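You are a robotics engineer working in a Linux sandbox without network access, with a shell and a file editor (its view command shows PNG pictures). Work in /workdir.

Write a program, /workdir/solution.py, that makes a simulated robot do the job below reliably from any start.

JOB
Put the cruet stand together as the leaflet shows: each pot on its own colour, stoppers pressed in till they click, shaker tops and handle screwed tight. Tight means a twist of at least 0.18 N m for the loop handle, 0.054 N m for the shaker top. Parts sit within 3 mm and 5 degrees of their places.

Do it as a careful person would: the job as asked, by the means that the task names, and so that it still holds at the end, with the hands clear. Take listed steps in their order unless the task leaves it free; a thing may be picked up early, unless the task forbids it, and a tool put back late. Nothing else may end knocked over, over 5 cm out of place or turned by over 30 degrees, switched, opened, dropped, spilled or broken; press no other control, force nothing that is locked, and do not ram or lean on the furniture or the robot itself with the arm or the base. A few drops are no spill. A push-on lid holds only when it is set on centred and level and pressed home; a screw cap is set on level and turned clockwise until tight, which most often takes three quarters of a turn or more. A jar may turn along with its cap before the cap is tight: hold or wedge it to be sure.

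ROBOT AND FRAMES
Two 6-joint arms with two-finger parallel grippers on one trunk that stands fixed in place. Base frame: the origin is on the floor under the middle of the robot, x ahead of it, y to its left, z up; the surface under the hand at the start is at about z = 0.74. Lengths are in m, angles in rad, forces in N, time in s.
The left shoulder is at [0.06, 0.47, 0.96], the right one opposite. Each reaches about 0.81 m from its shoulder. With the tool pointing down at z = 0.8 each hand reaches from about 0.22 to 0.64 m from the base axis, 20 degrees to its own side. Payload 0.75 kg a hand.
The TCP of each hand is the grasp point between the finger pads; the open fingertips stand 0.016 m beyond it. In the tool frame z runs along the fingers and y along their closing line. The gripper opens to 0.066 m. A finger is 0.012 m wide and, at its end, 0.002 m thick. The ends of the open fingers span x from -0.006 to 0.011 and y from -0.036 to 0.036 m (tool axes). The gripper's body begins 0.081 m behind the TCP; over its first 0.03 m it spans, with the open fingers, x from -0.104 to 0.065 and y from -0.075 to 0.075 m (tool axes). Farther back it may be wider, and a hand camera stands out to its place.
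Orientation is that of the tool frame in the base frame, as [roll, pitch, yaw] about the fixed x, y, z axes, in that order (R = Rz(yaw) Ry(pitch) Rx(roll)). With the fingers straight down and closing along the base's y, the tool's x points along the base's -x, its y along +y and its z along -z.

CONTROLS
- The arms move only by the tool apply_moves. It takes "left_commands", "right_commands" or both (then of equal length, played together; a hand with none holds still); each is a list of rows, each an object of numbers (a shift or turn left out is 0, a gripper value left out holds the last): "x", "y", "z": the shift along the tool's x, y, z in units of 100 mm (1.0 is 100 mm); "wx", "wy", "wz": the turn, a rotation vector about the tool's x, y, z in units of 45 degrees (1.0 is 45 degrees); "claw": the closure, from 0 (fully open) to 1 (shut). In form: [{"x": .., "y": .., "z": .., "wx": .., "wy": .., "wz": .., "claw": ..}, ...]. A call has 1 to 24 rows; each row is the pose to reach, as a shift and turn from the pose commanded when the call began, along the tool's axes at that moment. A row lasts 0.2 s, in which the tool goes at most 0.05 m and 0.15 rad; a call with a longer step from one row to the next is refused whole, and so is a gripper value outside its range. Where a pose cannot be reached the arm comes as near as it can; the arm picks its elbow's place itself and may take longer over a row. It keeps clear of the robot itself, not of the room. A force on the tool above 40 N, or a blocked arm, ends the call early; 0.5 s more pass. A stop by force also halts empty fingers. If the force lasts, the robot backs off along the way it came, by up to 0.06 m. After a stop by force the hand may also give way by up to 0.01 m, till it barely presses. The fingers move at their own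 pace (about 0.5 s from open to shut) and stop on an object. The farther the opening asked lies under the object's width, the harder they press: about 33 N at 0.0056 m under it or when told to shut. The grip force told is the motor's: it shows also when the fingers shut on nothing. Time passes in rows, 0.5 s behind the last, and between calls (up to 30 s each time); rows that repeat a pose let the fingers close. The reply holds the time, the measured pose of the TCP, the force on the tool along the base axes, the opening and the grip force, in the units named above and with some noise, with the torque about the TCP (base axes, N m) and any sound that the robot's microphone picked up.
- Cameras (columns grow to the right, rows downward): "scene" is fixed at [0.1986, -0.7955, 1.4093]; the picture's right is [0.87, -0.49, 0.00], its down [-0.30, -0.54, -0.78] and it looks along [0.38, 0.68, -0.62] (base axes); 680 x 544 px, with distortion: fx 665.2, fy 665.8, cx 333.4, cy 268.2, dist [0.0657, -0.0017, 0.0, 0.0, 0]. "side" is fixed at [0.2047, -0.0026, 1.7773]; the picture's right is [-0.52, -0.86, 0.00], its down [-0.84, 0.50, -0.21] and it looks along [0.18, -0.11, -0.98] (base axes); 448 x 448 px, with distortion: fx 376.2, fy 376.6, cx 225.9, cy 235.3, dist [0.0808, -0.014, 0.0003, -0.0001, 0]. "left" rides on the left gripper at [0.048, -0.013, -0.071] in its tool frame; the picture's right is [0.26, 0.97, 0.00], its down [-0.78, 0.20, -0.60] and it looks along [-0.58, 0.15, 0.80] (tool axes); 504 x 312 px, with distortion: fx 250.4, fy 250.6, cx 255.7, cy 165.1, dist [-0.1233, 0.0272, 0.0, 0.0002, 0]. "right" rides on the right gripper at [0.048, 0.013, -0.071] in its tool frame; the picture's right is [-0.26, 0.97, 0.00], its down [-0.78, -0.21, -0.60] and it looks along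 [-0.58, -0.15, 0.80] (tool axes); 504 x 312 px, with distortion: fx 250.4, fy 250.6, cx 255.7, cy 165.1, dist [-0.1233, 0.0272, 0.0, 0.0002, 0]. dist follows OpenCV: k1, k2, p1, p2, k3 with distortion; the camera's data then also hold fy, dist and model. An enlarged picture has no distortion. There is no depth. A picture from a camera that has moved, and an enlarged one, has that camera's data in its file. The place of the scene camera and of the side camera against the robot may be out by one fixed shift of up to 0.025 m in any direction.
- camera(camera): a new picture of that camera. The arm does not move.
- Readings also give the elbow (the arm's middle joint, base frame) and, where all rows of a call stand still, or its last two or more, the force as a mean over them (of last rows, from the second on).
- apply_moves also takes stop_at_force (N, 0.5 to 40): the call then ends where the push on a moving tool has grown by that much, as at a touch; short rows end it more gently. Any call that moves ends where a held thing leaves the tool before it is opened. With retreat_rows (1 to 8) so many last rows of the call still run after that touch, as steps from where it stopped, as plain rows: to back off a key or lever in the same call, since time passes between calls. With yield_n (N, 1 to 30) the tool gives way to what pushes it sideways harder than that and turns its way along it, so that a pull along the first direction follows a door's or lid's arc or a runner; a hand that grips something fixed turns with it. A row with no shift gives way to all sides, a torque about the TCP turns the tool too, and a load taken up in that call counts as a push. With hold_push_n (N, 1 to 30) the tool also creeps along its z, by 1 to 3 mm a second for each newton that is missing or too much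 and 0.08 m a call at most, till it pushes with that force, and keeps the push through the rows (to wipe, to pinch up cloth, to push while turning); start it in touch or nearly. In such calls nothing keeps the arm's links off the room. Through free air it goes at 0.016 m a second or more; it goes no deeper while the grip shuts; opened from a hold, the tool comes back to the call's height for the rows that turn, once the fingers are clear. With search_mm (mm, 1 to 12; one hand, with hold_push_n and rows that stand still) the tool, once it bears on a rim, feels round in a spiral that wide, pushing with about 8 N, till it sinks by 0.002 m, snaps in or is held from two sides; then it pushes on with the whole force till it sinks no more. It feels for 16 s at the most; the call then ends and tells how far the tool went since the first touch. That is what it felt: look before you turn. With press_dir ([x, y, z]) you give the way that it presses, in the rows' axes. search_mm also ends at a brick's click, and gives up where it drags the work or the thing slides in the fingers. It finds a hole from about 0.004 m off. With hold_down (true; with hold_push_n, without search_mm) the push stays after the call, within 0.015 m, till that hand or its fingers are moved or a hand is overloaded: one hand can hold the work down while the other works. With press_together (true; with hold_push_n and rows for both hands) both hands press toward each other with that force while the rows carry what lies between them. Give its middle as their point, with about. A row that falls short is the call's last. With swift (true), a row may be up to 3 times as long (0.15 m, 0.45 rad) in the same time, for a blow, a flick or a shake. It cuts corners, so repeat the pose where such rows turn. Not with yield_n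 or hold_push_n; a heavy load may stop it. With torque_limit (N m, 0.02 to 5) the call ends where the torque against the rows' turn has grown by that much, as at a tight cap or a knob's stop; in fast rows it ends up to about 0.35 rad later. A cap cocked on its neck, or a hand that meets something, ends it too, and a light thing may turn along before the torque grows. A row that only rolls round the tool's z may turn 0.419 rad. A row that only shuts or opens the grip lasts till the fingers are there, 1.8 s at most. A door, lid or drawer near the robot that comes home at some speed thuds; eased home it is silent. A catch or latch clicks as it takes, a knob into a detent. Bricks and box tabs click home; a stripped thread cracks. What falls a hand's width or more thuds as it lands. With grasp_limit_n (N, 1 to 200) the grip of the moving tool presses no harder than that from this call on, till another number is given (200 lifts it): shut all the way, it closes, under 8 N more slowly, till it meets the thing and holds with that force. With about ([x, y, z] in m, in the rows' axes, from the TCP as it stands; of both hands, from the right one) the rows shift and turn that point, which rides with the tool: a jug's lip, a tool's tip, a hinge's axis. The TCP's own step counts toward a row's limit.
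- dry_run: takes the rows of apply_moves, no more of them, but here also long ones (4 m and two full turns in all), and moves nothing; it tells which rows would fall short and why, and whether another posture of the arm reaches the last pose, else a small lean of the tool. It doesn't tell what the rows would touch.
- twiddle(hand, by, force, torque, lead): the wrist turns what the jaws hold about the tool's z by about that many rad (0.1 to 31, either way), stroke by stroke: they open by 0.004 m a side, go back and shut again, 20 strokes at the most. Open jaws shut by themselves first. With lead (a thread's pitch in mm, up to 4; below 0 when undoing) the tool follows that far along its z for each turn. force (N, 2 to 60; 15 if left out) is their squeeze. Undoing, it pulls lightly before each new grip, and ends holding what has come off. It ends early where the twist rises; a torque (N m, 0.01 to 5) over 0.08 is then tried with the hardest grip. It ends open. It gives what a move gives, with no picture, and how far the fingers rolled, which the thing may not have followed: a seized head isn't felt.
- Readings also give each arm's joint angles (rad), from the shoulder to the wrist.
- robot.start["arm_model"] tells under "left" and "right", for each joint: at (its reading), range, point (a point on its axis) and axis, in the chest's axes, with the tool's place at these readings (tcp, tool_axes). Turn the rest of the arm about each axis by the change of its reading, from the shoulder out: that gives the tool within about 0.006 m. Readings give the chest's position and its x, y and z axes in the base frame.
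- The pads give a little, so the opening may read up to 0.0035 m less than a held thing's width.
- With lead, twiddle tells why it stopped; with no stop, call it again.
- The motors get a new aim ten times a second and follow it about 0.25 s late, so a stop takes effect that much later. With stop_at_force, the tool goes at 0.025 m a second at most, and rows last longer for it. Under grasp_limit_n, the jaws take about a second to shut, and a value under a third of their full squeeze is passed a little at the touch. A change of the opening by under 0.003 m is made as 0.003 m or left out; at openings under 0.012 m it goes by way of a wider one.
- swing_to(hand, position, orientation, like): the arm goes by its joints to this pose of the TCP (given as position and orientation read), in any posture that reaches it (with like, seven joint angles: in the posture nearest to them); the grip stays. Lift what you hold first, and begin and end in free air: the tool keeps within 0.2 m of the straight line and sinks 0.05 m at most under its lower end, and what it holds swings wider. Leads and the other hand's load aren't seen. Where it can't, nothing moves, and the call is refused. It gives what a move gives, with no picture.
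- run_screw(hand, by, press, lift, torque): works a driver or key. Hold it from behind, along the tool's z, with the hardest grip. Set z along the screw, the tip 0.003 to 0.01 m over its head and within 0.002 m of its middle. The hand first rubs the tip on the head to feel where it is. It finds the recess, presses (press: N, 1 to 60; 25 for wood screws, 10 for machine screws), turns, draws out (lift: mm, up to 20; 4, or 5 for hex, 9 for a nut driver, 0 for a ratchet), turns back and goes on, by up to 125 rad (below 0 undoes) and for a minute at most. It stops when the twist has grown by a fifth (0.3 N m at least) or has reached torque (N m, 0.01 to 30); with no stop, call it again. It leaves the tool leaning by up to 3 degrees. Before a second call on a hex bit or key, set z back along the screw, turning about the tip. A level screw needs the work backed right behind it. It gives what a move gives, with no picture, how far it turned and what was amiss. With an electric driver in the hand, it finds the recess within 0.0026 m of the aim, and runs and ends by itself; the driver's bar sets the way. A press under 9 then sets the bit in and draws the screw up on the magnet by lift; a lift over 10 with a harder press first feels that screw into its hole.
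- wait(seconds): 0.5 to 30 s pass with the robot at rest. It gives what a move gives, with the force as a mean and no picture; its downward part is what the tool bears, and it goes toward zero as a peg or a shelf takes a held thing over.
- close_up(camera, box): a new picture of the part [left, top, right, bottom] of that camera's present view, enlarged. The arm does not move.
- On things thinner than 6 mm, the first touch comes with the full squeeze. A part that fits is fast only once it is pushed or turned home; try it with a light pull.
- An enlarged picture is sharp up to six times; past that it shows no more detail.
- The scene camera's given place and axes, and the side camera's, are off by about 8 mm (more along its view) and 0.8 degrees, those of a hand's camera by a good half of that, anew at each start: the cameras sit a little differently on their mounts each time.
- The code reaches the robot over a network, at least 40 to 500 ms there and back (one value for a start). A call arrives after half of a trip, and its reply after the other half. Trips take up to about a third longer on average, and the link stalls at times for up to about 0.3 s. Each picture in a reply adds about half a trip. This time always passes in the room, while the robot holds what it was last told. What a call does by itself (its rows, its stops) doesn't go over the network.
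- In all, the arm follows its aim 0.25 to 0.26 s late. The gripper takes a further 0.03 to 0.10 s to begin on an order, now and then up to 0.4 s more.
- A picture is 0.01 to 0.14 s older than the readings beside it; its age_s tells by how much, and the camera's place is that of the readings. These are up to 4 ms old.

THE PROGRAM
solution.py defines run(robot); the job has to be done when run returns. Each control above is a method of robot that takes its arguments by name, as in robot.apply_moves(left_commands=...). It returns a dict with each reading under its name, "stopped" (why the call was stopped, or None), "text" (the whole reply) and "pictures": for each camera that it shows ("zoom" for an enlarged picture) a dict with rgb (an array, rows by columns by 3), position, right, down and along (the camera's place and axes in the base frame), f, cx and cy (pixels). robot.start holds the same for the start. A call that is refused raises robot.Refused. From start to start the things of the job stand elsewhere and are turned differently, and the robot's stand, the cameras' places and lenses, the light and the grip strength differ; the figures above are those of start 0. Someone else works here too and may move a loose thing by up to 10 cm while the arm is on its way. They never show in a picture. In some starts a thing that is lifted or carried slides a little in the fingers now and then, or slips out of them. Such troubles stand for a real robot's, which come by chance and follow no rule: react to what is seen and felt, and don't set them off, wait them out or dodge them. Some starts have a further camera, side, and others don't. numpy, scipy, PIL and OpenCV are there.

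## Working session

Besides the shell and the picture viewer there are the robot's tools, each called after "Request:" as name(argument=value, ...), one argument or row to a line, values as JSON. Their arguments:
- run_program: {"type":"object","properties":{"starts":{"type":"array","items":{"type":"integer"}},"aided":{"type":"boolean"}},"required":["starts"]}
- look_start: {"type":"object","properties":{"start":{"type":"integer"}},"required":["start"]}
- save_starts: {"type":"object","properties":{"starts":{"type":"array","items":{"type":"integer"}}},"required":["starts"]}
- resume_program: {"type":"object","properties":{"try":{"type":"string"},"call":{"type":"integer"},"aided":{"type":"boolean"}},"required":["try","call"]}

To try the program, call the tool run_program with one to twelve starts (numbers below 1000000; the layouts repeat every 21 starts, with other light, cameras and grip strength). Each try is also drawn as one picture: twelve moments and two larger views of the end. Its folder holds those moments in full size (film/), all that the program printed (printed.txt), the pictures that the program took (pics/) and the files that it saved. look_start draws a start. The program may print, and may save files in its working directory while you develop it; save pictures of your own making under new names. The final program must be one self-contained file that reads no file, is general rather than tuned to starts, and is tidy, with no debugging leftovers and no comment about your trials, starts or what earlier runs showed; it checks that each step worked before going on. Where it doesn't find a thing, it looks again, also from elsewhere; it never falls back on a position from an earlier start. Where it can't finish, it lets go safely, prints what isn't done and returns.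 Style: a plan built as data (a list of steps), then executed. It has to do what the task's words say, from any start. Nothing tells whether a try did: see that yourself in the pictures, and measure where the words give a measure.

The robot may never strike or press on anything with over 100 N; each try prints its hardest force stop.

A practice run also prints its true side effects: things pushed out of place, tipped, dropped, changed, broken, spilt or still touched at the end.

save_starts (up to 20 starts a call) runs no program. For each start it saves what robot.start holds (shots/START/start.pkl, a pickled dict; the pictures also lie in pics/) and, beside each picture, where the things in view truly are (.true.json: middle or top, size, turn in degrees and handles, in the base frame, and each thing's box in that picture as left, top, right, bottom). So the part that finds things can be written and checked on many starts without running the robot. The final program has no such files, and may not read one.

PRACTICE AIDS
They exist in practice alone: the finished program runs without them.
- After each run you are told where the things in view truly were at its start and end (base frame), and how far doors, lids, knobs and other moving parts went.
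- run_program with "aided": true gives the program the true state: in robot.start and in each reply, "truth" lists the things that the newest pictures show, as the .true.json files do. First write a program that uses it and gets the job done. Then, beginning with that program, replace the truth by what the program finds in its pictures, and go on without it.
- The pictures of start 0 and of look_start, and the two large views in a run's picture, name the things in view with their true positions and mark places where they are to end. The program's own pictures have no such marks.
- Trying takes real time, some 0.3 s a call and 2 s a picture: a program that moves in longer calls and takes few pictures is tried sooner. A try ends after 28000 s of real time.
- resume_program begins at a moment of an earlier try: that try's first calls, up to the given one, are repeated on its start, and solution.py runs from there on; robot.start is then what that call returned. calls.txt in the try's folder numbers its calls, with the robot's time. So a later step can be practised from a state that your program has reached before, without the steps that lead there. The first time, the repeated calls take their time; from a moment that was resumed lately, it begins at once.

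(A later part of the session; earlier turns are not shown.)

View /workdir/tmp/or0.png

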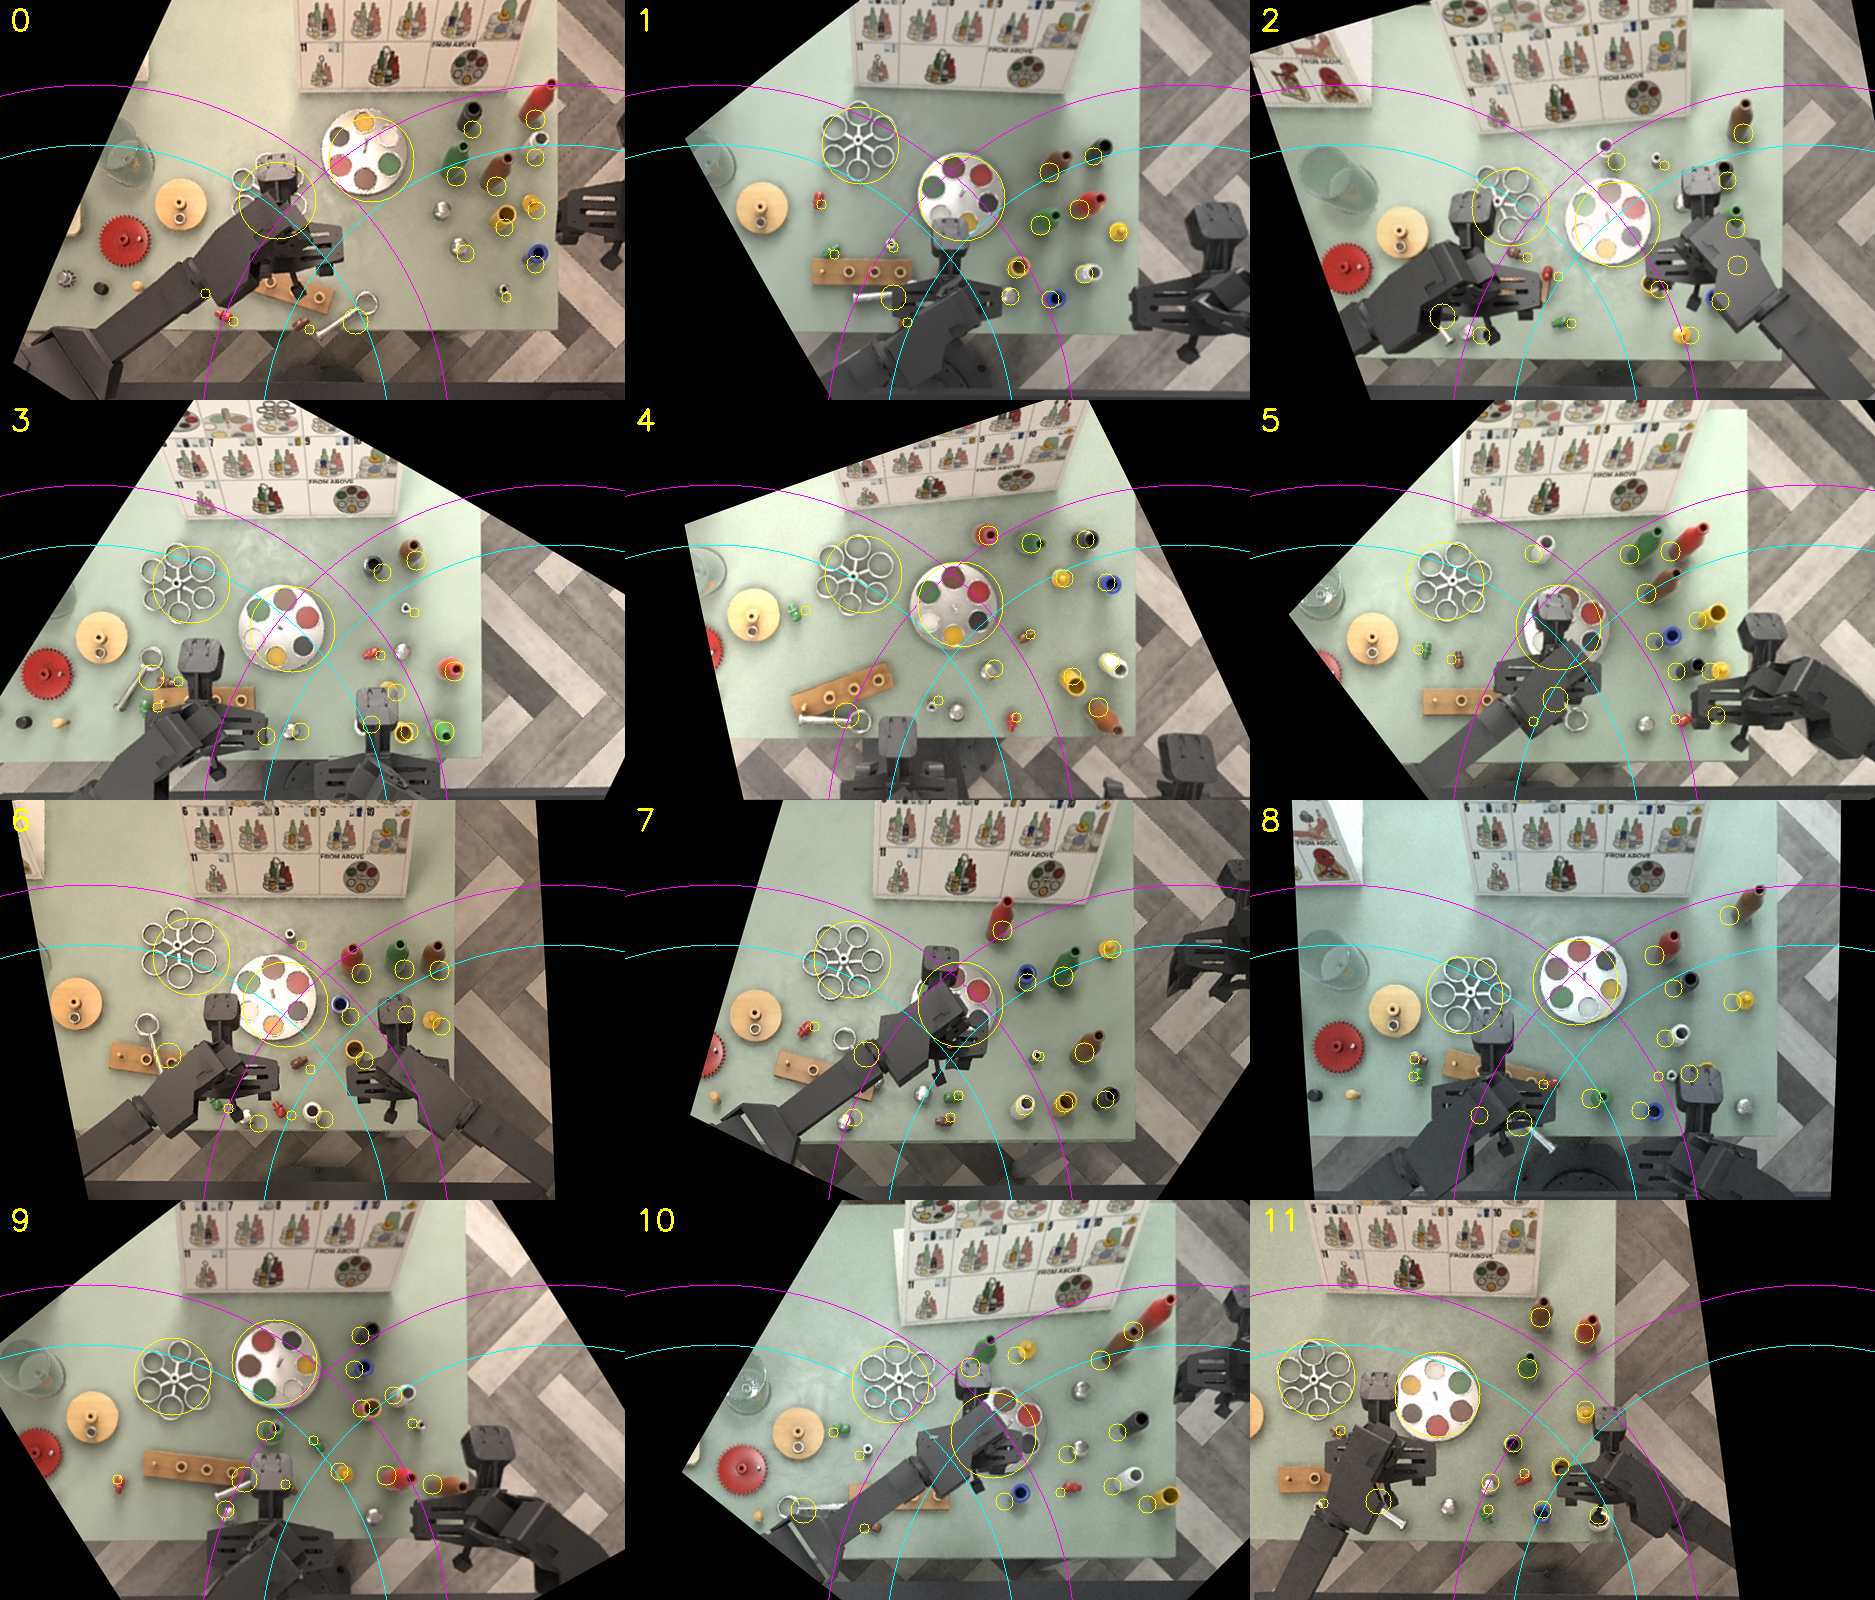

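View /workdir/tmp/or1.png

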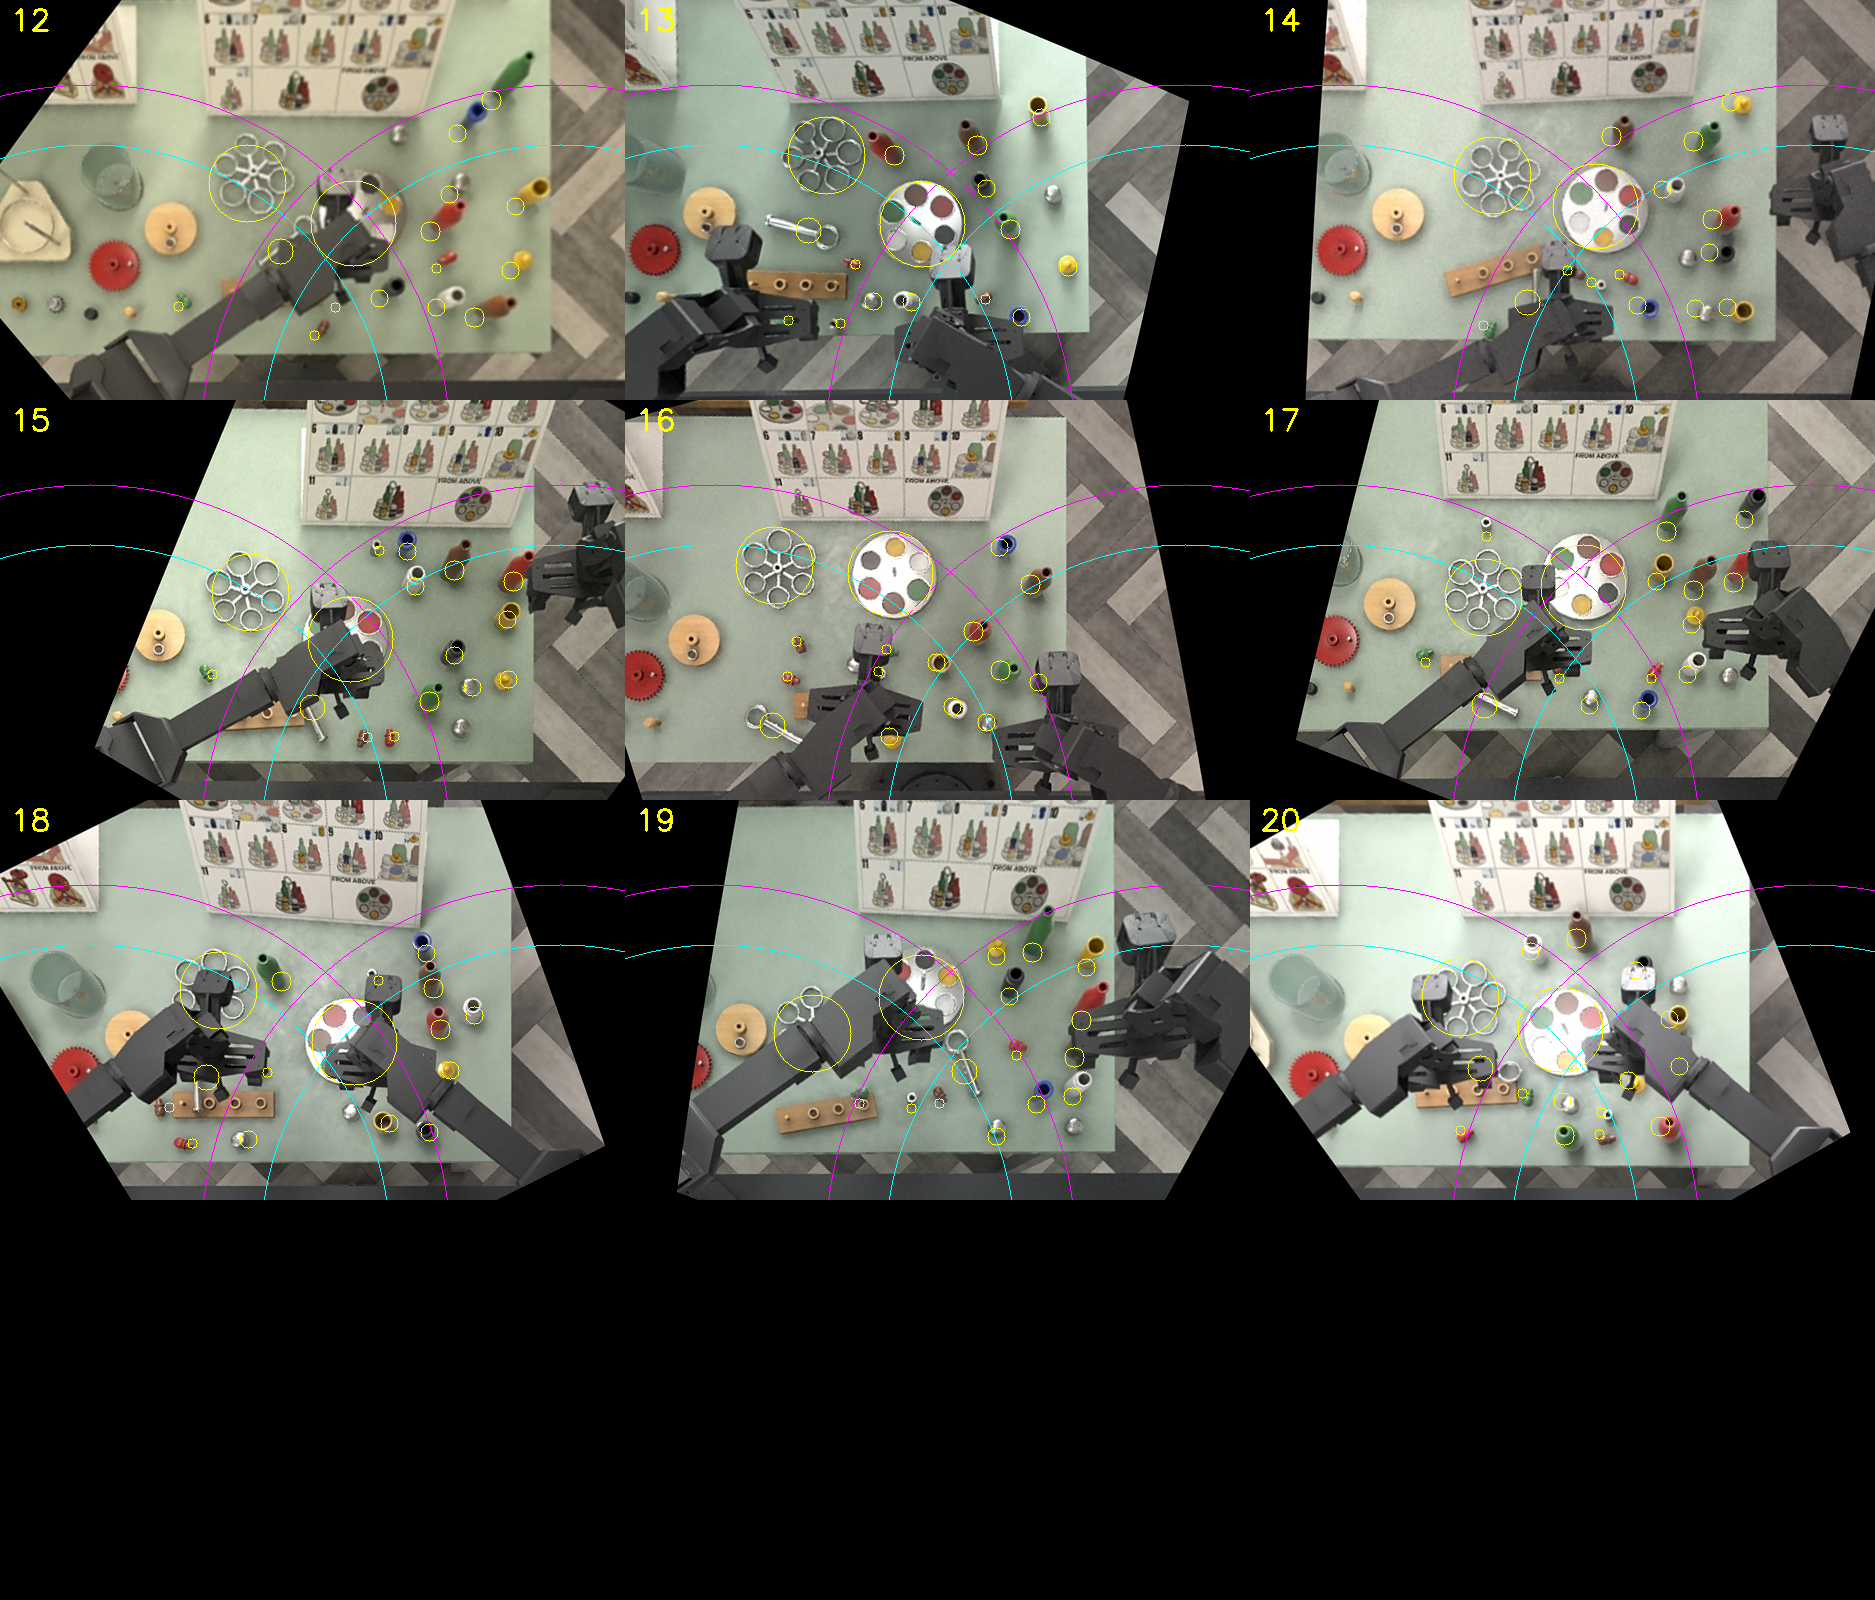

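```bash
mkdir -p /workdir/dev; cd /workdir; cat > dev/base.py <<'EOF'
import numpy as np, cv2, time, pickle
from scipy.spatial.transform import Rotation as Rot
def rv(v): return Rot.from_rotvec(v).as_matrix()
def lg(R): return Rot.from_matrix(R).as_rotvec()
def rpy(o): return Rot.from_euler('xyz',o).as_matrix()
def unit(v): v=np.asarray(v,float); return v/np.linalg.norm(v)
DOWN=np.diag([-1.,1,-1])
SH={'left':np.array([.06,.47,.96]),'right':np.array([.06,-.47,.96])}
def ori(az,tilt=0,roll=0):
    """fingers lean toward azimuth az by tilt; camera on the near side"""
    return rv([0,0,az])@rv([0,-tilt,0])@DOWN@rv([0,0,roll])
class Bot:
    def __init__(s,robot):
        s.r=robot; s.last=robot.start; s.log=[]; s.t0=time.time()
    def pose(s,h): return np.array(s.last[h+'_position']),rpy(s.last[h+'_orientation'])
    def call(s,name,**k):
        t=time.time(); r=getattr(s.r,name)(**k)
        if 'clock' in r: s.last=r
        s.log.append((name,k,{a:b for a,b in r.items()},time.time()-t))
        return r
    def rows(s,h,p,R,speed=.04,wspeed=.12,claw=None,hold=0):
        p0,R0=s.pose(h); d=R0.T@(p-p0); w=lg(R0.T@R)
        n=int(max(1,np.ceil(np.linalg.norm(d)/speed),np.ceil(np.linalg.norm(w)/wspeed)))
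        out=[]
        for i in list(range(1,n+1))+[n]*hold:
            f=i/n; r=dict(zip(['x','y','z','wx','wy','wz'],[float(v) for v in np.r_[d*f*10,w*f/(np.pi/4)]]))
            if claw is not None: r['claw']=claw
            out.append(r)
        return out
    def go(s,h,p,R,speed=.04,wspeed=.12,claw=None,hold=0,**k):
        p=np.asarray(p,float)
        for _ in range(5):
            rows=s.rows(h,p,R,speed,wspeed,claw,hold)
            r=s.call('apply_moves',**{h+'_commands':rows[:24]},**k)
            if len(rows)<=24 or r['stopped']: return r
    def err(s,h,p,R):
        p0,R0=s.pose(h); return (p-p0)*1000, np.degrees(lg(R@R0.T))
    def grip(s,h,claw,**k): return s.call('apply_moves',**{h+'_commands':[{'claw':claw}]},**k)
    def save(s,name='log.pkl'): pickle.dump((s.r.start,s.log),open(name,'wb'))
EOF
cat > solution.py <<'EOF'
import sys; sys.path.insert(0,'/workdir/dev')
from base import *
import os
def run(robot):
    print(os.getcwd(), os.cpu_count(), time.time())
    b=Bot(robot); np.set_printoptions(precision=2,suppress=True)
    T={t['name']:t for t in robot.start['truth']}
    B=np.array(T['cruet base']['centre']); B[2]=.75
    rng=np.random.default_rng(1)
    CP={'left':np.array([.048,-.013,-.071]),'right':np.array([.048,.013,-.071])}
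    AL={'left':unit([-.58,.15,.8]),'right':unit([-.58,-.15,.8])}
    for h,o in (('right','left'),('left','right')):
        sg=1 if h=='left' else -1
        b.go(o,SH[o]+[.3,0,.1],ori(0))
        for i in range(22):
            for _ in range(200):
                az0=np.arctan2(*(B-SH[h])[[1,0]])
                R=ori(az0+rng.uniform(-1,1),rng.uniform(-.2,.8),rng.uniform(-.5,.5))
                dist=rng.uniform(.2,.4)
                aim=B+np.r_[rng.uniform(-.05,.05,2),0]
                p=aim-R@unit(AL[h]+[.25,0,.15])*dist-R@CP[h]
                w=p-.2*R[:,2]-SH[h]
                if .3<np.linalg.norm(w)<.585 and p[2]>.89 and p[0]<.6: break
            r=b.go(h,p,R); e1=b.err(h,p,R)
            r=b.go(h,p,R); e2=b.err(h,p,R)
            print(h,i,p,*e1,*e2,r['stopped'],r[h+'_force'],r[h+'_torque'],'%.1f %.1f'%(b.log[-2][3],b.log[-1][3]))
            b.call('camera',camera=h)
    print('real',time.time()-b.t0, [round(l[3],1) for l in b.log])
    b.save()
EOF
```

```text
(no output)
```

Request:
run_program(
  starts=[2,5,23],
  aided=true,
)

```text
start 2: the program ran to its end; ended at 175 s after 134 calls; force stops 0; side effects: none; picture: runs/004_start2/film.png
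truly, at the start (base frame, m): cruet base middle [0.501, -0.085, 0.777], turned -93.0 degrees; spacer collar middle [0.619, -0.178, 0.755], turned -107.0 degrees; ring gallery middle [0.535, 0.129, 0.75], turned 174.0 degrees; oil cruet middle [0.493, -0.32, 0.794], turned -18.0 degrees; vinegar cruet middle [0.683, -0.336, 0.794], turned -31.0 degrees; sauce cruet middle [0.42, -0.324, 0.794], turned 80.0 degrees; salt shaker middle [0.627, -0.082, 0.77], turned -10.0 degrees; mustard crock middle [0.372, -0.169, 0.766], turned -157.0 degrees; mustard liner middle [0.347, -0.29, 0.765], turned -1.0 degrees; mustard lid middle [0.279, -0.231, 0.753], turned 145.0 degrees; pepper shaker middle [0.589, -0.305, 0.77], turned -82.0 degrees; loop handle middle [0.316, 0.266, 0.748], turned 128.0 degrees; oil stopper middle [0.302, 0.008, 0.75], turned -156.0 degrees; vinegar stopper middle [0.435, 0.096, 0.75], turned -20.0 degrees; sauce stopper middle [0.396, 0.033, 0.756], turned -1.0 degrees; shaker top middle [0.279, 0.187, 0.75], turned 40.0 degrees
truly, at the end (base frame, m): cruet base middle [0.501, -0.085, 0.777], turned -93.0 degrees; spacer collar middle [0.619, -0.178, 0.755], turned -107.0 degrees; ring gallery middle [0.535, 0.129, 0.75], turned 174.0 degrees; oil cruet middle [0.493, -0.32, 0.794], turned -18.0 degrees; vinegar cruet middle [0.683, -0.336, 0.794], turned -31.0 degrees; sauce cruet middle [0.42, -0.324, 0.794], turned 80.0 degrees; salt shaker middle [0.627, -0.082, 0.77], turned -10.0 degrees; mustard crock middle [0.372, -0.169, 0.766], turned -157.0 degrees; mustard liner middle [0.347, -0.29, 0.765], turned -1.0 degrees; mustard lid middle [0.279, -0.231, 0.753], turned 145.0 degrees; pepper shaker middle [0.589, -0.305, 0.77],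 turned -82.0 degrees; loop handle middle [0.316, 0.266, 0.748], turned 128.0 degrees; oil stopper middle [0.302, 0.008, 0.75], turned -156.0 degrees; vinegar stopper middle [0.435, 0.096, 0.75], turned -20.0 degrees; sauce stopper middle [0.396, 0.033, 0.756], turned -1.0 degrees; shaker top middle [0.279, 0.187, 0.75], turned 40.0 degrees
.38 -5.99] [0.62 0.76 0.12] None [0.3, -0.1, -0.1] [-0.03, 0.0, -0.06] 1.3 0.6
left 11 [ 0.31 -0.09  0.89] [ -33.62 -219.65   -8.23] [-5.2   5.28 56.95] [ -33.32 -216.55   -8.83] [-4.85  5.54 56.18] None [-2.0, 1.9, 0.1] [0.08, 0.0, 0.01] 1.2 0.9
left 12 [0.44 0.06 0.91] [ 4.43  5.33 -1.47] [0.32 0.51 0.79] [-0.47  0.33  0.73] [-0.21 -0.17  0.06] None [-3.5, 1.7, -0.2] [-0.07, -0.03, 0.03] 1.1 0.5
left 13 [ 0.26 -0.04  0.92] [-7.16 -1.94  3.71] [-0.33 -0.02 -0.28] [-2.86  0.56 -1.19] [-0.36  0.29 -0.67] None [-0.2, 4.9, -0.5] [-0.03, -0.04, -0.05] 1.8 0.9
left 14 [0.47 0.06 0.92] [7.24 0.82 3.05] [ 0.36 -0.4  -0.02] [ 1.94  4.62 -0.15] [ 0.06 -0.26  0.72] None [-4.5, 3.9, 0.0] [-0.02, -0.05, -0.02] 1.8 0.6
left 15 [0.47 0.05 0.94] [-6.05 -4.06 -3.16] [ 0.28  0.21 -0.2 ] [-1.55  0.44 -0.96] [-0.    0.36 -0.22] None [1.9, -0.7, 1.7] [0.03, 0.03, -0.04] 1.1 0.9
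left 16 [0.37 0.03 0.94] [-0.03 -1.38 11.76] [-0.8  -0.89  0.22] [ 0.37 -1.18  1.36] [-0.46  0.24 -0.43] None [1.9, -1.7, -1.8] [-0.08, -0.07, -0.02] 1.2 0.6
left 17 [0.35 0.15 0.92] [ 2.31  6.35 -5.82] [ 0.92 -0.01  0.72] [ 0.51  0.45 -2.22] [0.26 0.25 0.08] None [2.1, -2.8, -0.3] [0.01, 0.05, 0.0] 1.3 0.6
left 18 [0.41 0.16 0.94] [ 1.76 -1.15 -2.86] [ 0.33 -0.07 -0.79] [ 0.46 -0.25  0.74] [-0.07  0.02  0.27] None [-3.3, 1.2, 0.3] [0.01, 0.01, 0.03] 1.0 0.6
left 19 [0.44 0.04 0.89] [-4.67 -4.15  2.25] [-0.29 -0.04  0.23] [-3.17  0.45  1.35] [-0.01  0.01 -0.35] None [0.5, -0.7, 0.3] [0.05, 0.02, -0.05] 1.0 0.7
left 20 [ 0.35 -0.09  0.91] [ 3.45 -0.52  0.62] [-0.29  0.31  0.31] [ 1.75  1.68 -1.68] [-0.14  0.11 -0.46] None [-1.6, 5.3, 0.6] [-0.03, -0.01, 0.02] 1.6 0.9
left 21 [0.49 0.11 0.91] [-0.3   1.55  3.44] [ 0.59 -0.58 -0.22] [-0.    0.05  3.24] [-0.21 -0.3   0.69] None [-3.5, 1.0, -1.1] [-0.02, -0.01, 0.01] 1.7 0.6
real 122.92336320877075 [1.6, 1.0, 0.5, 0.8, 1.4, 0.5, 0.7, 0.8, 0.8, 0.6, 0.9, 0.6, 0.6, 1.6, 1.0, 0.7, 1.6, 0.6, 0.8, 1.9, 0.6, 0.7, 1.1, 0.7, 0.5, 0.8, 0.9, 0.5, 2.2, 0.8, 0.5, 1.2, 0.5, 0.6, 1.0, 0.9, 0.6, 1.0, 0.6, 0.6, 2.1, 0.9, 0.5, 1.3, 0.7, 0.6, 1.9, 0.7, 0.6, 1.9, 1.0, 0.6, 1.4, 0.6, 0.6, 1.6, 0.6, 0.6, 0.7, 0.6, 0.9, 2.0, 0.6, 0.6, 1.8, 0.9, 0.6, 1.9, 2.1, 0.9, 0.6, 1.1, 0.7, 0.7, 0.8, 1.0, 0.6, 2.1, 0.6, 0.9, 1.3, 0.7, 0.6, 1.1, 0.9, 0.6, 1.0, 0.6, 0.6, 0.8, 0.9, 0.6, 1.6, 0.6, 0.6, 1.4, 0.9, 0.5, 1.3, 0.6, 0.6, 1.2, 0.9, 0.5, 1.1, 0.5, 0.6, 1.8, 0.9, 0.5, 1.8, 0.6, 0.6, 1.1, 0.9, 0.6, 1.2, 0.6, 0.6, 1.3, 0.6, 0.8, 1.0, 0.6, 0.6, 1.0, 0.7, 0.7, 1.6, 0.9, 0.5, 1.7, 0.6, 0.6]

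start 5: the program ran to its end; ended at 156 s after 134 calls; force stops 0; side effects: none; picture: runs/004_start5/film.png
truly, at the start (base frame, m): cruet base middle [0.494, 0.034, 0.777], turned -91.0 degrees; spacer collar middle [0.306, 0.084, 0.755], turned 179.0 degrees; ring gallery middle [0.587, 0.26, 0.75], turned -102.0 degrees; oil cruet middle [0.641, -0.108, 0.794], turned 158.0 degrees; vinegar cruet middle [0.564, -0.142, 0.794], turned -78.0 degrees; sauce cruet middle [0.647, -0.191, 0.794], turned 19.0 degrees; salt shaker middle [0.642, 0.084, 0.77], turned -63.0 degrees; mustard crock middle [0.509, -0.244, 0.766], turned 58.0 degrees; mustard liner middle [0.467, -0.158, 0.765], turned -109.0 degrees; mustard lid middle [0.407, -0.27, 0.753], turned -159.0 degrees; pepper shaker middle [0.408, -0.202, 0.77], turned 170.0 degrees; loop handle middle [0.351, 0.04, 0.748], turned -56.0 degrees; oil stopper middle [0.451, 0.313, 0.75], turned -91.0 degrees; vinegar stopper middle [0.432, 0.248, 0.75], turned -94.0 degrees; sauce stopper middle [0.311, -0.201, 0.75], turned 123.0 degrees; shaker top middle [0.318, -0.284, 0.75], turned 54.0 degrees
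truly, at the end (base frame, m): cruet base middle [0.494, 0.034, 0.777], turned -91.0 degrees; spacer collar middle [0.306, 0.084, 0.755], turned 179.0 degrees; ring gallery middle [0.587, 0.26, 0.75], turned -102.0 degrees; oil cruet middle [0.641, -0.108, 0.794], turned 158.0 degrees; vinegar cruet middle [0.564, -0.142, 0.794], turned -78.0 degrees; sauce cruet middle [0.647, -0.191, 0.794], turned 19.0 degrees; salt shaker middle [0.642, 0.084, 0.77], turned -63.0 degrees; mustard crock middle [0.509, -0.244, 0.766], turned 58.0 degrees; mustard liner middle [0.467, -0.158, 0.765], turned -109.0 degrees; mustard lid middle [0.407, -0.27, 0.753], turned -159.0 degrees; pepper shaker middle [0.408, -0.202, 0.77], turned 170.0 degrees; loop handle middle [0.351, 0.04, 0.748], turned -56.0 degrees; oil stopper middle [0.451, 0.313, 0.75], turned -91.0 degrees; vinegar stopper middle [0.432, 0.248, 0.75], turned -94.0 degrees; sauce stopper middle [0.311, -0.201, 0.75], turned 123.0 degrees; shaker top middle [0.318, -0.284, 0.75], turned 54.0 degrees
 5.75] [-0.54 -0.15  0.58] [0.06 1.27 0.75] [ 0.37 -0.24  0.07] None [4.4, -2.9, 0.4] [0.0, -0.04, 0.04] 1.0 0.5
left 11 [0.43 0.08 1.  ] [ 1.18 -2.62 -7.44] [0.08 0.7  0.45] [-0.42 -0.02 -0.44] [-0.24 -0.06 -0.45] None [-5.7, 5.7, -1.8] [0.04, -0.07, -0.02] 1.1 0.5
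left 12 [0.47 0.08 0.92] [-1.72  5.02 -5.21] [0.56 0.54 0.36] [ 0.58 -0.38  7.69] [-0.08 -0.67 -0.15] None [2.8, -2.6, 1.1] [0.02, 0.03, -0.04] 0.8 0.5
left 13 [0.35 0.04 0.9 ] [-1.43 -6.   -2.7 ] [-0.37  0.43 -0.19] [-1.63 -1.    0.7 ] [-0.09  0.06 -0.51] None [-1.2, 5.1, -0.7] [-0.02, -0.03, -0.01] 1.7 0.5
left 14 [0.47 0.12 0.93] [5.21 5.37 1.73] [ 0.41 -0.52  0.13] [1.51 1.67 0.43] [-0.23 -0.03  0.41] None [-4.9, 3.6, -0.8] [-0.03, 0.01, 0.05] 2.4 0.6
left 15 [0.39 0.1  0.93] [-7.03 -1.61  5.87] [-0.36 -0.3   0.08] [-0.23 -1.11 -0.03] [-0.08  0.14 -0.15] None [3.5, -3.5, 0.1] [0.02, 0.02, -0.02] 1.5 0.8
left 16 [0.31 0.   0.89] [-0.87 -1.45 -6.43] [0.22 0.91 0.14] [ 0.23 -0.15 -0.03] [-0.1   0.22 -0.34] None [-0.7, 5.1, 0.2] [0.03, -0.04, -0.06] 1.3 0.5
left 17 [0.41 0.17 0.91] [4.01 2.08 1.33] [ 0.56 -0.49 -0.14] [2.61 2.28 0.23] [ 0.09 -0.13  0.76] None [-2.8, 2.5, 0.6] [-0.06, -0.03, 0.01] 1.9 0.9
left 18 [0.4  0.04 0.91] [-5.54 -4.41  0.35] [-0.37 -0.22 -0.55] [-2.54  0.99  0.45] [ 0.04 -0.02 -0.2 ] None [-0.1, 0.6, 0.5] [0.06, 0.03, -0.03] 1.4 0.6
left 19 [0.25 0.05 0.92] [-0.88  2.19  7.51] [-0.47  0.27  0.32] [-0.48 -0.71  0.51] [-0.26  0.22 -0.3 ] None [0.2, -2.8, -1.8] [-0.05, -0.01, -0.02] 1.2 0.5
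left 20 [0.42 0.01 0.9 ] [ 1.48 -2.81 -5.98] [ 0.33  0.04 -0.2 ] [ 1.08  0.79 -0.58] [ 0.34 -0.45  0.05] None [-5.3, 6.4, -0.1] [-0.01, -0.06, 0.02] 1.1 0.5
left 21 [0.43 0.12 0.92] [0.78 5.05 6.98] [-0.19 -0.63  0.32] [1.78 0.75 0.68] [-0.09 -0.08  0.43] None [3.7, -4.1, -0.1] [0.01, 0.03, -0.01] 2.1 0.5
real 115.35313963890076 [1.4, 1.0, 0.5, 0.9, 0.7, 0.5, 0.5, 0.8, 0.5, 0.6, 1.8, 0.5, 0.8, 0.7, 0.8, 0.6, 0.9, 0.5, 0.5, 1.2, 0.8, 0.5, 0.9, 0.5, 0.6, 1.0, 0.8, 0.5, 2.1, 0.5, 0.8, 1.1, 0.6, 0.6, 1.6, 0.8, 0.5, 1.2, 0.5, 0.5, 1.2, 0.8, 0.5, 2.0, 0.6, 0.7, 1.6, 0.5, 0.5, 0.8, 0.9, 0.5, 0.9, 0.5, 0.5, 0.9, 0.9, 0.5, 1.6, 0.5, 0.6, 1.7, 0.5, 0.5, 1.1, 0.9, 0.5, 1.7, 1.9, 0.8, 0.5, 1.3, 0.5, 0.5, 1.3, 0.9, 0.5, 1.6, 0.6, 0.5, 1.4, 0.5, 0.6, 1.2, 0.9, 0.5, 1.8, 0.7, 0.5, 1.5, 0.8, 0.6, 0.9, 0.6, 0.5, 1.5, 0.9, 0.5, 1.0, 0.5, 0.5, 1.1, 0.5, 0.8, 0.8, 0.5, 0.5, 1.7, 0.5, 0.8, 2.4, 0.6, 0.5, 1.5, 0.8, 0.5, 1.3, 0.5, 0.5, 1.9, 0.9, 0.6, 1.4, 0.6, 0.5, 1.2, 0.5, 0.8, 1.1, 0.5, 0.5, 2.1, 0.5, 0.6]

start 23: the program ran to its end; ended at 132 s after 134 calls; force stops 0; side effects: none; picture: runs/004_start23/film.png
truly, at the start (base frame, m): cruet base middle [0.501, -0.085, 0.777], turned -93.0 degrees; spacer collar middle [0.619, -0.178, 0.755], turned -107.0 degrees; ring gallery middle [0.535, 0.129, 0.75], turned 174.0 degrees; oil cruet middle [0.493, -0.32, 0.794], turned -18.0 degrees; vinegar cruet middle [0.683, -0.336, 0.794], turned -31.0 degrees; sauce cruet middle [0.42, -0.324, 0.794], turned 80.0 degrees; salt shaker middle [0.627, -0.082, 0.77], turned -10.0 degrees; mustard crock middle [0.372, -0.169, 0.766], turned -157.0 degrees; mustard liner middle [0.347, -0.29, 0.765], turned -1.0 degrees; mustard lid middle [0.279, -0.231, 0.753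], turned 145.0 degrees; pepper shaker middle [0.589, -0.305, 0.77], turned -82.0 degrees; loop handle middle [0.316, 0.266, 0.748], turned 128.0 degrees; oil stopper middle [0.302, 0.008, 0.75], turned -156.0 degrees; vinegar stopper middle [0.435, 0.096, 0.75], turned -20.0 degrees; sauce stopper middle [0.396, 0.033, 0.756], turned -1.0 degrees; shaker top middle [0.279, 0.187, 0.75], turned 40.0 degrees
truly, at the end (base frame, m): cruet base middle [0.501, -0.085, 0.777], turned -93.0 degrees; spacer collar middle [0.619, -0.178, 0.755], turned -107.0 degrees; ring gallery middle [0.535, 0.129, 0.75], turned 174.0 degrees; oil cruet middle [0.493, -0.32, 0.794], turned -18.0 degrees; vinegar cruet middle [0.683, -0.336, 0.794], turned -31.0 degrees; sauce cruet middle [0.42, -0.324, 0.794], turned 80.0 degrees; salt shaker middle [0.627, -0.082, 0.77], turned -10.0 degrees; mustard crock middle [0.372, -0.169, 0.766], turned -157.0 degrees; mustard liner middle [0.347, -0.29, 0.765], turned -1.0 degrees; mustard lid middle [0.279, -0.231, 0.753], turned 145.0 degrees; pepper shaker middle [0.589, -0.305, 0.77], turned -82.0 degrees; loop handle middle [0.316, 0.266, 0.748], turned 128.0 degrees; oil stopper middle [0.302, 0.008, 0.75], turned -156.0 degrees; sauce stopper middle [0.396, 0.033, 0.756], turned -1.0 degrees; shaker top middle [0.279, 0.187, 0.75], turned 40.0 degrees; shaker top middle [0.538, -0.23, 0.75], turned 82.0 degrees
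55  0.91 -0.2 ] [-1.59 -0.78 -3.79] [0.4  0.64 0.03] None [2.2, -1.3, -0.5] [-0.04, 0.0, -0.03] 1.3 0.8
left 11 [ 0.31 -0.09  0.89] [ -35.22 -218.85  -12.63] [-5.03  5.47 57.01] [ -34.22 -215.75  -12.43] [-4.83  5.62 56.31] None [-1.5, 1.1, 0.6] [0.1, 0.04, -0.01] 1.1 0.6
left 12 [0.44 0.06 0.91] [ 4.03  4.73 -0.67] [0.26 0.74 0.91] [0.13 1.63 0.53] [-0.21 -0.17 -0.11] None [-3.4, 2.6, -0.2] [-0.01, -0.03, -0.01] 1.0 0.5
left 13 [ 0.26 -0.04  0.92] [-6.06 -2.34  0.01] [-0.29 -0.16 -0.14] [-1.96 -0.84  0.11] [-0.32  0.15 -0.43] None [-0.2, 5.0, -0.2] [-0.03, 0.03, -0.04] 1.7 0.5
left 14 [0.47 0.06 0.92] [5.04 1.22 0.55] [ 0.37 -0.45 -0.4 ] [1.94 3.32 0.25] [ 0.22 -0.04  0.51] None [-5.6, 3.6, -0.8] [-0.01, 0.01, 0.04] 1.6 0.9
left 15 [0.47 0.05 0.94] [-5.05 -3.96  0.74] [ 0.38  0.27 -0.03] [ 0.15  0.14 -0.56] [-0.37 -0.04 -0.17] None [-6.0, 4.3, -1.3] [-0.03, -0.07, -0.08] 0.8 0.5
left 16 [0.37 0.03 0.94] [0.57 2.72 7.86] [-0.95 -0.54  0.64] [0.97 0.52 0.66] [ 0.2  -0.16 -0.27] None [1.9, -1.7, -1.0] [0.05, 0.01, -0.02] 0.9 0.5
left 17 [0.35 0.15 0.92] [ 1.51  2.35 -2.52] [0.52 0.04 0.08] [ 0.21  0.05 -1.92] [0.46 0.59 0.06] None [1.4, -2.1, -0.9] [-0.01, 0.0, 0.03] 1.1 0.7
left 18 [0.41 0.16 0.94] [ 1.96 -3.95 -1.56] [ 0.09 -0.14 -0.5 ] [-1.64 -2.15 -0.86] [-0.07 -0.03 -0.15] None [-2.2, 2.5, 0.8] [-0.04, 0.01, 0.01] 0.6 0.4
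left 19 [0.44 0.04 0.89] [1.83 1.05 0.15] [-0.24 -0.03  0.34] [-0.07  1.85 -0.25] [-0.08  0.37  0.11] None [-0.3, 1.0, 0.0] [0.05, 0.03, 0.0] 0.7 0.4
left 20 [ 0.35 -0.09  0.91] [-4.35 -2.92  1.72] [-0.25  0.01 -0.02] [-2.65 -1.02 -0.58] [-0.3   0.26 -0.43] None [-1.3, 4.6, 0.2] [-0.02, -0.01, -0.02] 1.3 0.8
left 21 [0.49 0.11 0.91] [4.8  3.45 3.04] [ 0.81 -0.91 -0.1 ] [1.8  2.75 0.84] [0.05 0.21 0.7 ] None [-4.0, 2.1, -0.4] [-0.01, -0.05, 0.04] 1.6 0.5
real 100.74024939537048 [1.6, 1.0, 0.4, 0.6, 1.2, 0.4, 0.6, 0.6, 0.5, 0.4, 0.7, 0.7, 0.5, 1.4, 0.5, 0.6, 1.4, 0.7, 0.4, 1.8, 0.5, 0.6, 0.8, 0.8, 0.4, 0.8, 0.5, 0.4, 1.7, 0.7, 0.4, 1.1, 0.5, 0.5, 0.9, 0.7, 0.4, 0.8, 0.5, 0.4, 1.7, 0.8, 0.4, 1.0, 0.4, 0.4, 1.4, 0.7, 0.5, 1.7, 0.4, 0.4, 1.0, 0.8, 0.4, 1.1, 0.5, 0.5, 0.5, 0.4, 0.6, 1.7, 0.5, 0.4, 1.6, 0.8, 0.4, 1.7, 1.8, 0.7, 0.5, 0.8, 0.6, 0.5, 0.6, 0.5, 0.4, 1.6, 0.7, 0.4, 0.9, 0.6, 0.5, 0.8, 0.4, 0.7, 0.8, 0.5, 0.5, 0.6, 0.5, 0.4, 1.7, 0.8, 0.5, 1.6, 0.5, 0.4, 1.3, 0.8, 0.4, 1.1, 0.6, 0.4, 1.0, 0.5, 0.7, 1.7, 0.5, 0.5, 1.6, 0.9, 0.5, 0.8, 0.5, 0.4, 0.9, 0.5, 0.4, 1.1, 0.7, 0.4, 0.6, 0.4, 0.5, 0.7, 0.4, 0.4, 1.3, 0.8, 0.4, 1.6, 0.5, 0.5]
```

```bash
cd /workdir; ls runs; head -30 runs/*start2/printed.txt; head -1 runs/*/printed.txt | cut -c1-200; grep real runs/*/printed.txt | cut -c1-100
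```

```text
003_start0
004_start2
004_start23
004_start5
/workdir/runs/004_start2 2 1798459828.141493
right 0 [ 0.44 -0.07  0.96] [-3.45  3.03 -0.23] [ 0.7  -0.42  0.68] [-2.95 -2.17  6.27] [ 0.04 -0.02 -0.02] None [4.0, 3.9, 0.7] [-0.06, 0.01, -0.08] 1.0 0.5
right 1 [ 0.27 -0.01  0.93] [ 7.62  4.27 -4.01] [-0.15  0.75 -1.05] [0.92 0.17 0.89] [-0.23  0.12  0.47] None [-0.2, -4.2, 0.2] [0.08, 0.0, 0.04] 1.4 0.5
right 2 [ 0.28 -0.05  0.99] [-3.39 -4.87  5.19] [0.36 0.3  0.13] [ 0.31 -0.27  0.39] [ 0.2  -0.26 -0.13] None [1.5, 3.8, 0.2] [-0.03, 0.02, -0.05] 0.8 0.8
right 3 [ 0.35 -0.05  0.95] [ 3.19  4.62 -6.23] [-0.47 -0.53  0.38] [-1.51  0.02 -0.93] [-0.08  0.06 -0.06] None [-1.0, -3.6, 0.0] [0.0, 0.0, -0.06] 0.9 0.6
right 4 [ 0.46 -0.21  0.9 ] [ 0.94 -3.49  0.49] [-0.41 -0.08 -0.2 ] [ 0.54 -2.39  0.89] [-0.25 -0.27 -0.36] None [-3.2, -0.8, -0.4] [0.03, 0.01, -0.06] 1.6 1.0
right 5 [ 0.44 -0.06  0.92] [-3.7   2.17  1.61] [ 0.47 -0.11 -0.01] [-3.9  -0.33  1.51] [ 0.13  0.24 -0.01] None [3.3, 1.1, 1.0] [0.03, -0.02, 0.07] 1.6 0.6
right 6 [ 0.47 -0.23  0.94] [ 2.73 -1.13 -2.3 ] [-0.14 -0.    0.41] [ 3.13 -1.43 -1.6 ] [-0.14 -0.   -0.1 ] None [-3.1, -0.6, -0.1] [0.03, 0.0, -0.06] 1.9 0.6
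right 7 [ 0.41 -0.22  0.93] [-3.36  0.4   4.26] [-0.29 -0.31 -0.4 ] [-0.56  2.3  -0.04] [ 0.41 -0.06  0.26] None [3.4, 1.9, -1.2] [-0.03, 0.04, 0.06] 1.1 0.7
right 8 [ 0.45 -0.2   1.  ] [ 3.87  1.58 -0.84] [-0.15  0.19  0.73] [-0.73 -0.62 -1.34] [ 0.24  0.07 -0.35] None [-3.6, -1.9, -0.7] [-0.05, 0.02, 0.01] 0.8 0.9
right 9 [ 0.36 -0.03  1.  ] [1.72 0.48 1.09] [ 0.33  0.4  -1.02] [ 1.82 -1.42  0.39] [ 0.28 -0.11  0.14] None [-3.5, -5.9, -2.9] [0.0, -0.04, 0.04] 2.2 0.8
right 10 [ 0.44 -0.16  0.93] [-2.44 -1.74  7.95] [-0.18 -0.68  0.79] [-1.54  0.06 -0.75] [-0.31  0.14  0.04] None [2.7, 3.2, -0.4] [0.08, -0.03, 0.02] 1.2 0.5
right 11 [ 0.38 -0.24  1.01] [ 2.63 -0.4  -2.92] [-0.3   0.45 -0.21] [ 3.33  0.4  -2.62] [-0.3   0.34 -0.35] None [-0.8, 0.1, -0.3] [0.04, 0.02, 0.04] 1.0 0.9
right 12 [ 0.49 -0.13  0.98] [-0.62  4.1   4.02] [ 0.43 -0.58  0.17] [-1.72  0.5   2.42] [ 0.34 -0.15  0.14] None [-3.6, -3.4, -1.2] [0.03, 0.02, 0.07] 1.0 0.6
right 13 [ 0.28 -0.    0.89] [-3.45  1.38 -3.24] [ 0.02  0.63 -0.3 ] [-2.95 -0.82 -0.74] [0.06 0.39 0.52] None [0.7, -5.2, 0.5] [0.02, -0.03, 0.09] 2.1 0.9
right 14 [ 0.33 -0.11  0.97] [ 1.43 -4.76  6.87] [ 0.1  -0.47 -0.02] [ 1.93 -1.86 -1.13] [-0.24 -0.37 -0.05] None [2.7, 4.6, 0.6] [0.11, 0.01, -0.03] 1.3 0.7
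right 15 [ 0.5  -0.34  0.94] [ 3.06  1.78 -2.92] [-0.48  0.02  0.19] [-1.84  1.28  0.38] [-0.63 -0.15 -0.05] None [-4.3, -0.5, -1.0] [-0.03, -0.01, -0.04] 1.9 0.7
right 16 [ 0.38 -0.09  0.96] [1.1  2.17 1.7 ] [ 1.05  0.4  -0.9 ] [ 0.9  -0.83  0.7 ] [ 0.41  0.15 -0.14] None [-2.2, -4.3, -0.3] [-0.03, -0.01, 0.07] 1.9 1.0
right 17 [ 0.34 -0.19  0.89] [-0.16 -4.74  1.4 ] [-0.6  -0.21  1.03] [-0.36  0.46  0.6 ] [-0.01  0.12 -0.39] None [0.7, 3.0, -1.6] [0.01, -0.01, -0.04] 1.4 0.6
right 18 [ 0.34 -0.11  1.01] [-1.03  6.23 -1.1 ] [ 0.31  0.03 -0.12] [ 0.57 -0.67 -0.6 ] [ 0.03  0.03 -0.01] None [-1.8, -2.4, -0.6] [-0.07, 0.0, 0.05] 1.6 0.6
right 19 [ 0.36 -0.09  1.01] [ 3.93  0.09 -0.88] [-0.1   0.03 -0.59] [-0.67 -1.91 -0.28] [-0.04  0.03 -0.06] None [-2.6, -4.8, -2.2] [0.0, 0.02, 0.04] 0.7 0.6
right 20 [ 0.43 -0.19  0.96] [-2.54 -2.61  4.13] [-0.21 -0.53  1.07] [ 0.66 -1.11  2.03] [-0.05 -0.12  0.03] None [3.5, 2.9, 0.1] [0.02, 0.07, -0.06] 2.0 0.6
right 21 [ 0.37 -0.08  0.93] [-0.55  7.67 -1.81] [ 0.34  0.56 -0.56] [-0.95  1.27 -0.81] [0.06 0.09 0.21] None [-2.1, -4.4, -0.1] [-0.02, -0.05, 0.06] 1.8 0.9
left 0 [0.42 0.1  0.95] [ 4.06 -5.79  5.46] [-1.22 -0.29 -0.38] [-0.64  2.01 -0.34] [0.43 0.23 0.14] None [-3.1, 3.1, 0.0] [0.0, -0.02, 0.04] 2.1 0.9
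left 1 [0.45 0.04 0.96] [-2.19  3.65 -1.08] [ 0.26 -0.08  0.19] [-2.79  1.05 12.72] [-1.08 -0.6   0.  ] None [6.3, -6.1, 1.7] [0.01, 0.05, 0.02] 1.1 0.7
left 2 [0.43 0.03 0.94] [4.32 3.79 1.44] [ 0.1  -0.    0.41] [1.92 0.19 0.34] [-0.07  0.11  0.11] None [2.7, -4.5, -0.9] [-0.04, -0.03, 0.04] 0.8 1.0
left 3 [0.3  0.03 0.94] [-4.96 -3.79 -7.18] [ 0.08  0.54 -0.31] [-2.26 -1.79 -7.88] [ 0.71  0.69 -0.7 ] None [0.0, 1.5, 0.1] [0.0, -0.01, 0.01] 2.1 0.6
left 4 [0.33 0.02 0.99] [5.87 1.27 2.8 ] [-0.08 -0.02  0.53] [1.47 0.57 0.6 ] [-0.11 -0.33  0.62] None [-3.5, 3.5, -1.2] [-0.06, -0.03, 0.05] 1.3 0.7
left 5 [0.42 0.01 0.9 ] [ 0.38 -0.05  0.01] [-0.38 -0.53 -0.65] [-1.92  2.75 -1.59] [ 0.27  0.36 -0.08] None [-0.9, 0.5, 1.6] [0.03, 0.08, 0.03] 1.1 0.9
left 6 [0.42 0.11 0.91] [-5.   -3.4   8.94] [-0.35 -0.34  0.01] [-2.1  -1.5  -0.36] [0.16 0.06 0.07] None [3.7, -2.6, -1.2] [0.01, 0.0, -0.07] 1.0 0.6
==> runs/003_start0/printed.txt <==
a zoom (545, 680, 3) {'position': array([ 0.1986, -0.7955,  1.4093]), 'right': array([ 0.8721, -0.4894,  0.    ]), 'down': array([-0.3036, -0.541 , -0.7844]), 'along': array([ 0.3838,  0.684 , -0.6203

==> runs/004_start2/printed.txt <==
/workdir/runs/004_start2 2 1798459828.141493

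==> runs/004_start23/printed.txt <==
/workdir/runs/004_start23 2 1798459828.0056374

==> runs/004_start5/printed.txt <==
/workdir/runs/004_start5 2 1798459827.1520557
runs/004_start2/printed.txt:real 122.92336320877075 [1.6, 1.0, 0.5, 0.8, 1.4, 0.5, 0.7, 0.8, 0.8, 0.
runs/004_start23/printed.txt:real 100.74024939537048 [1.6, 1.0, 0.4, 0.6, 1.2, 0.4, 0.6, 0.6, 0.5, 0
runs/004_start5/printed.txt:real 115.35313963890076 [1.4, 1.0, 0.5, 0.9, 0.7, 0.5, 0.5, 0.8, 0.5, 0.
```

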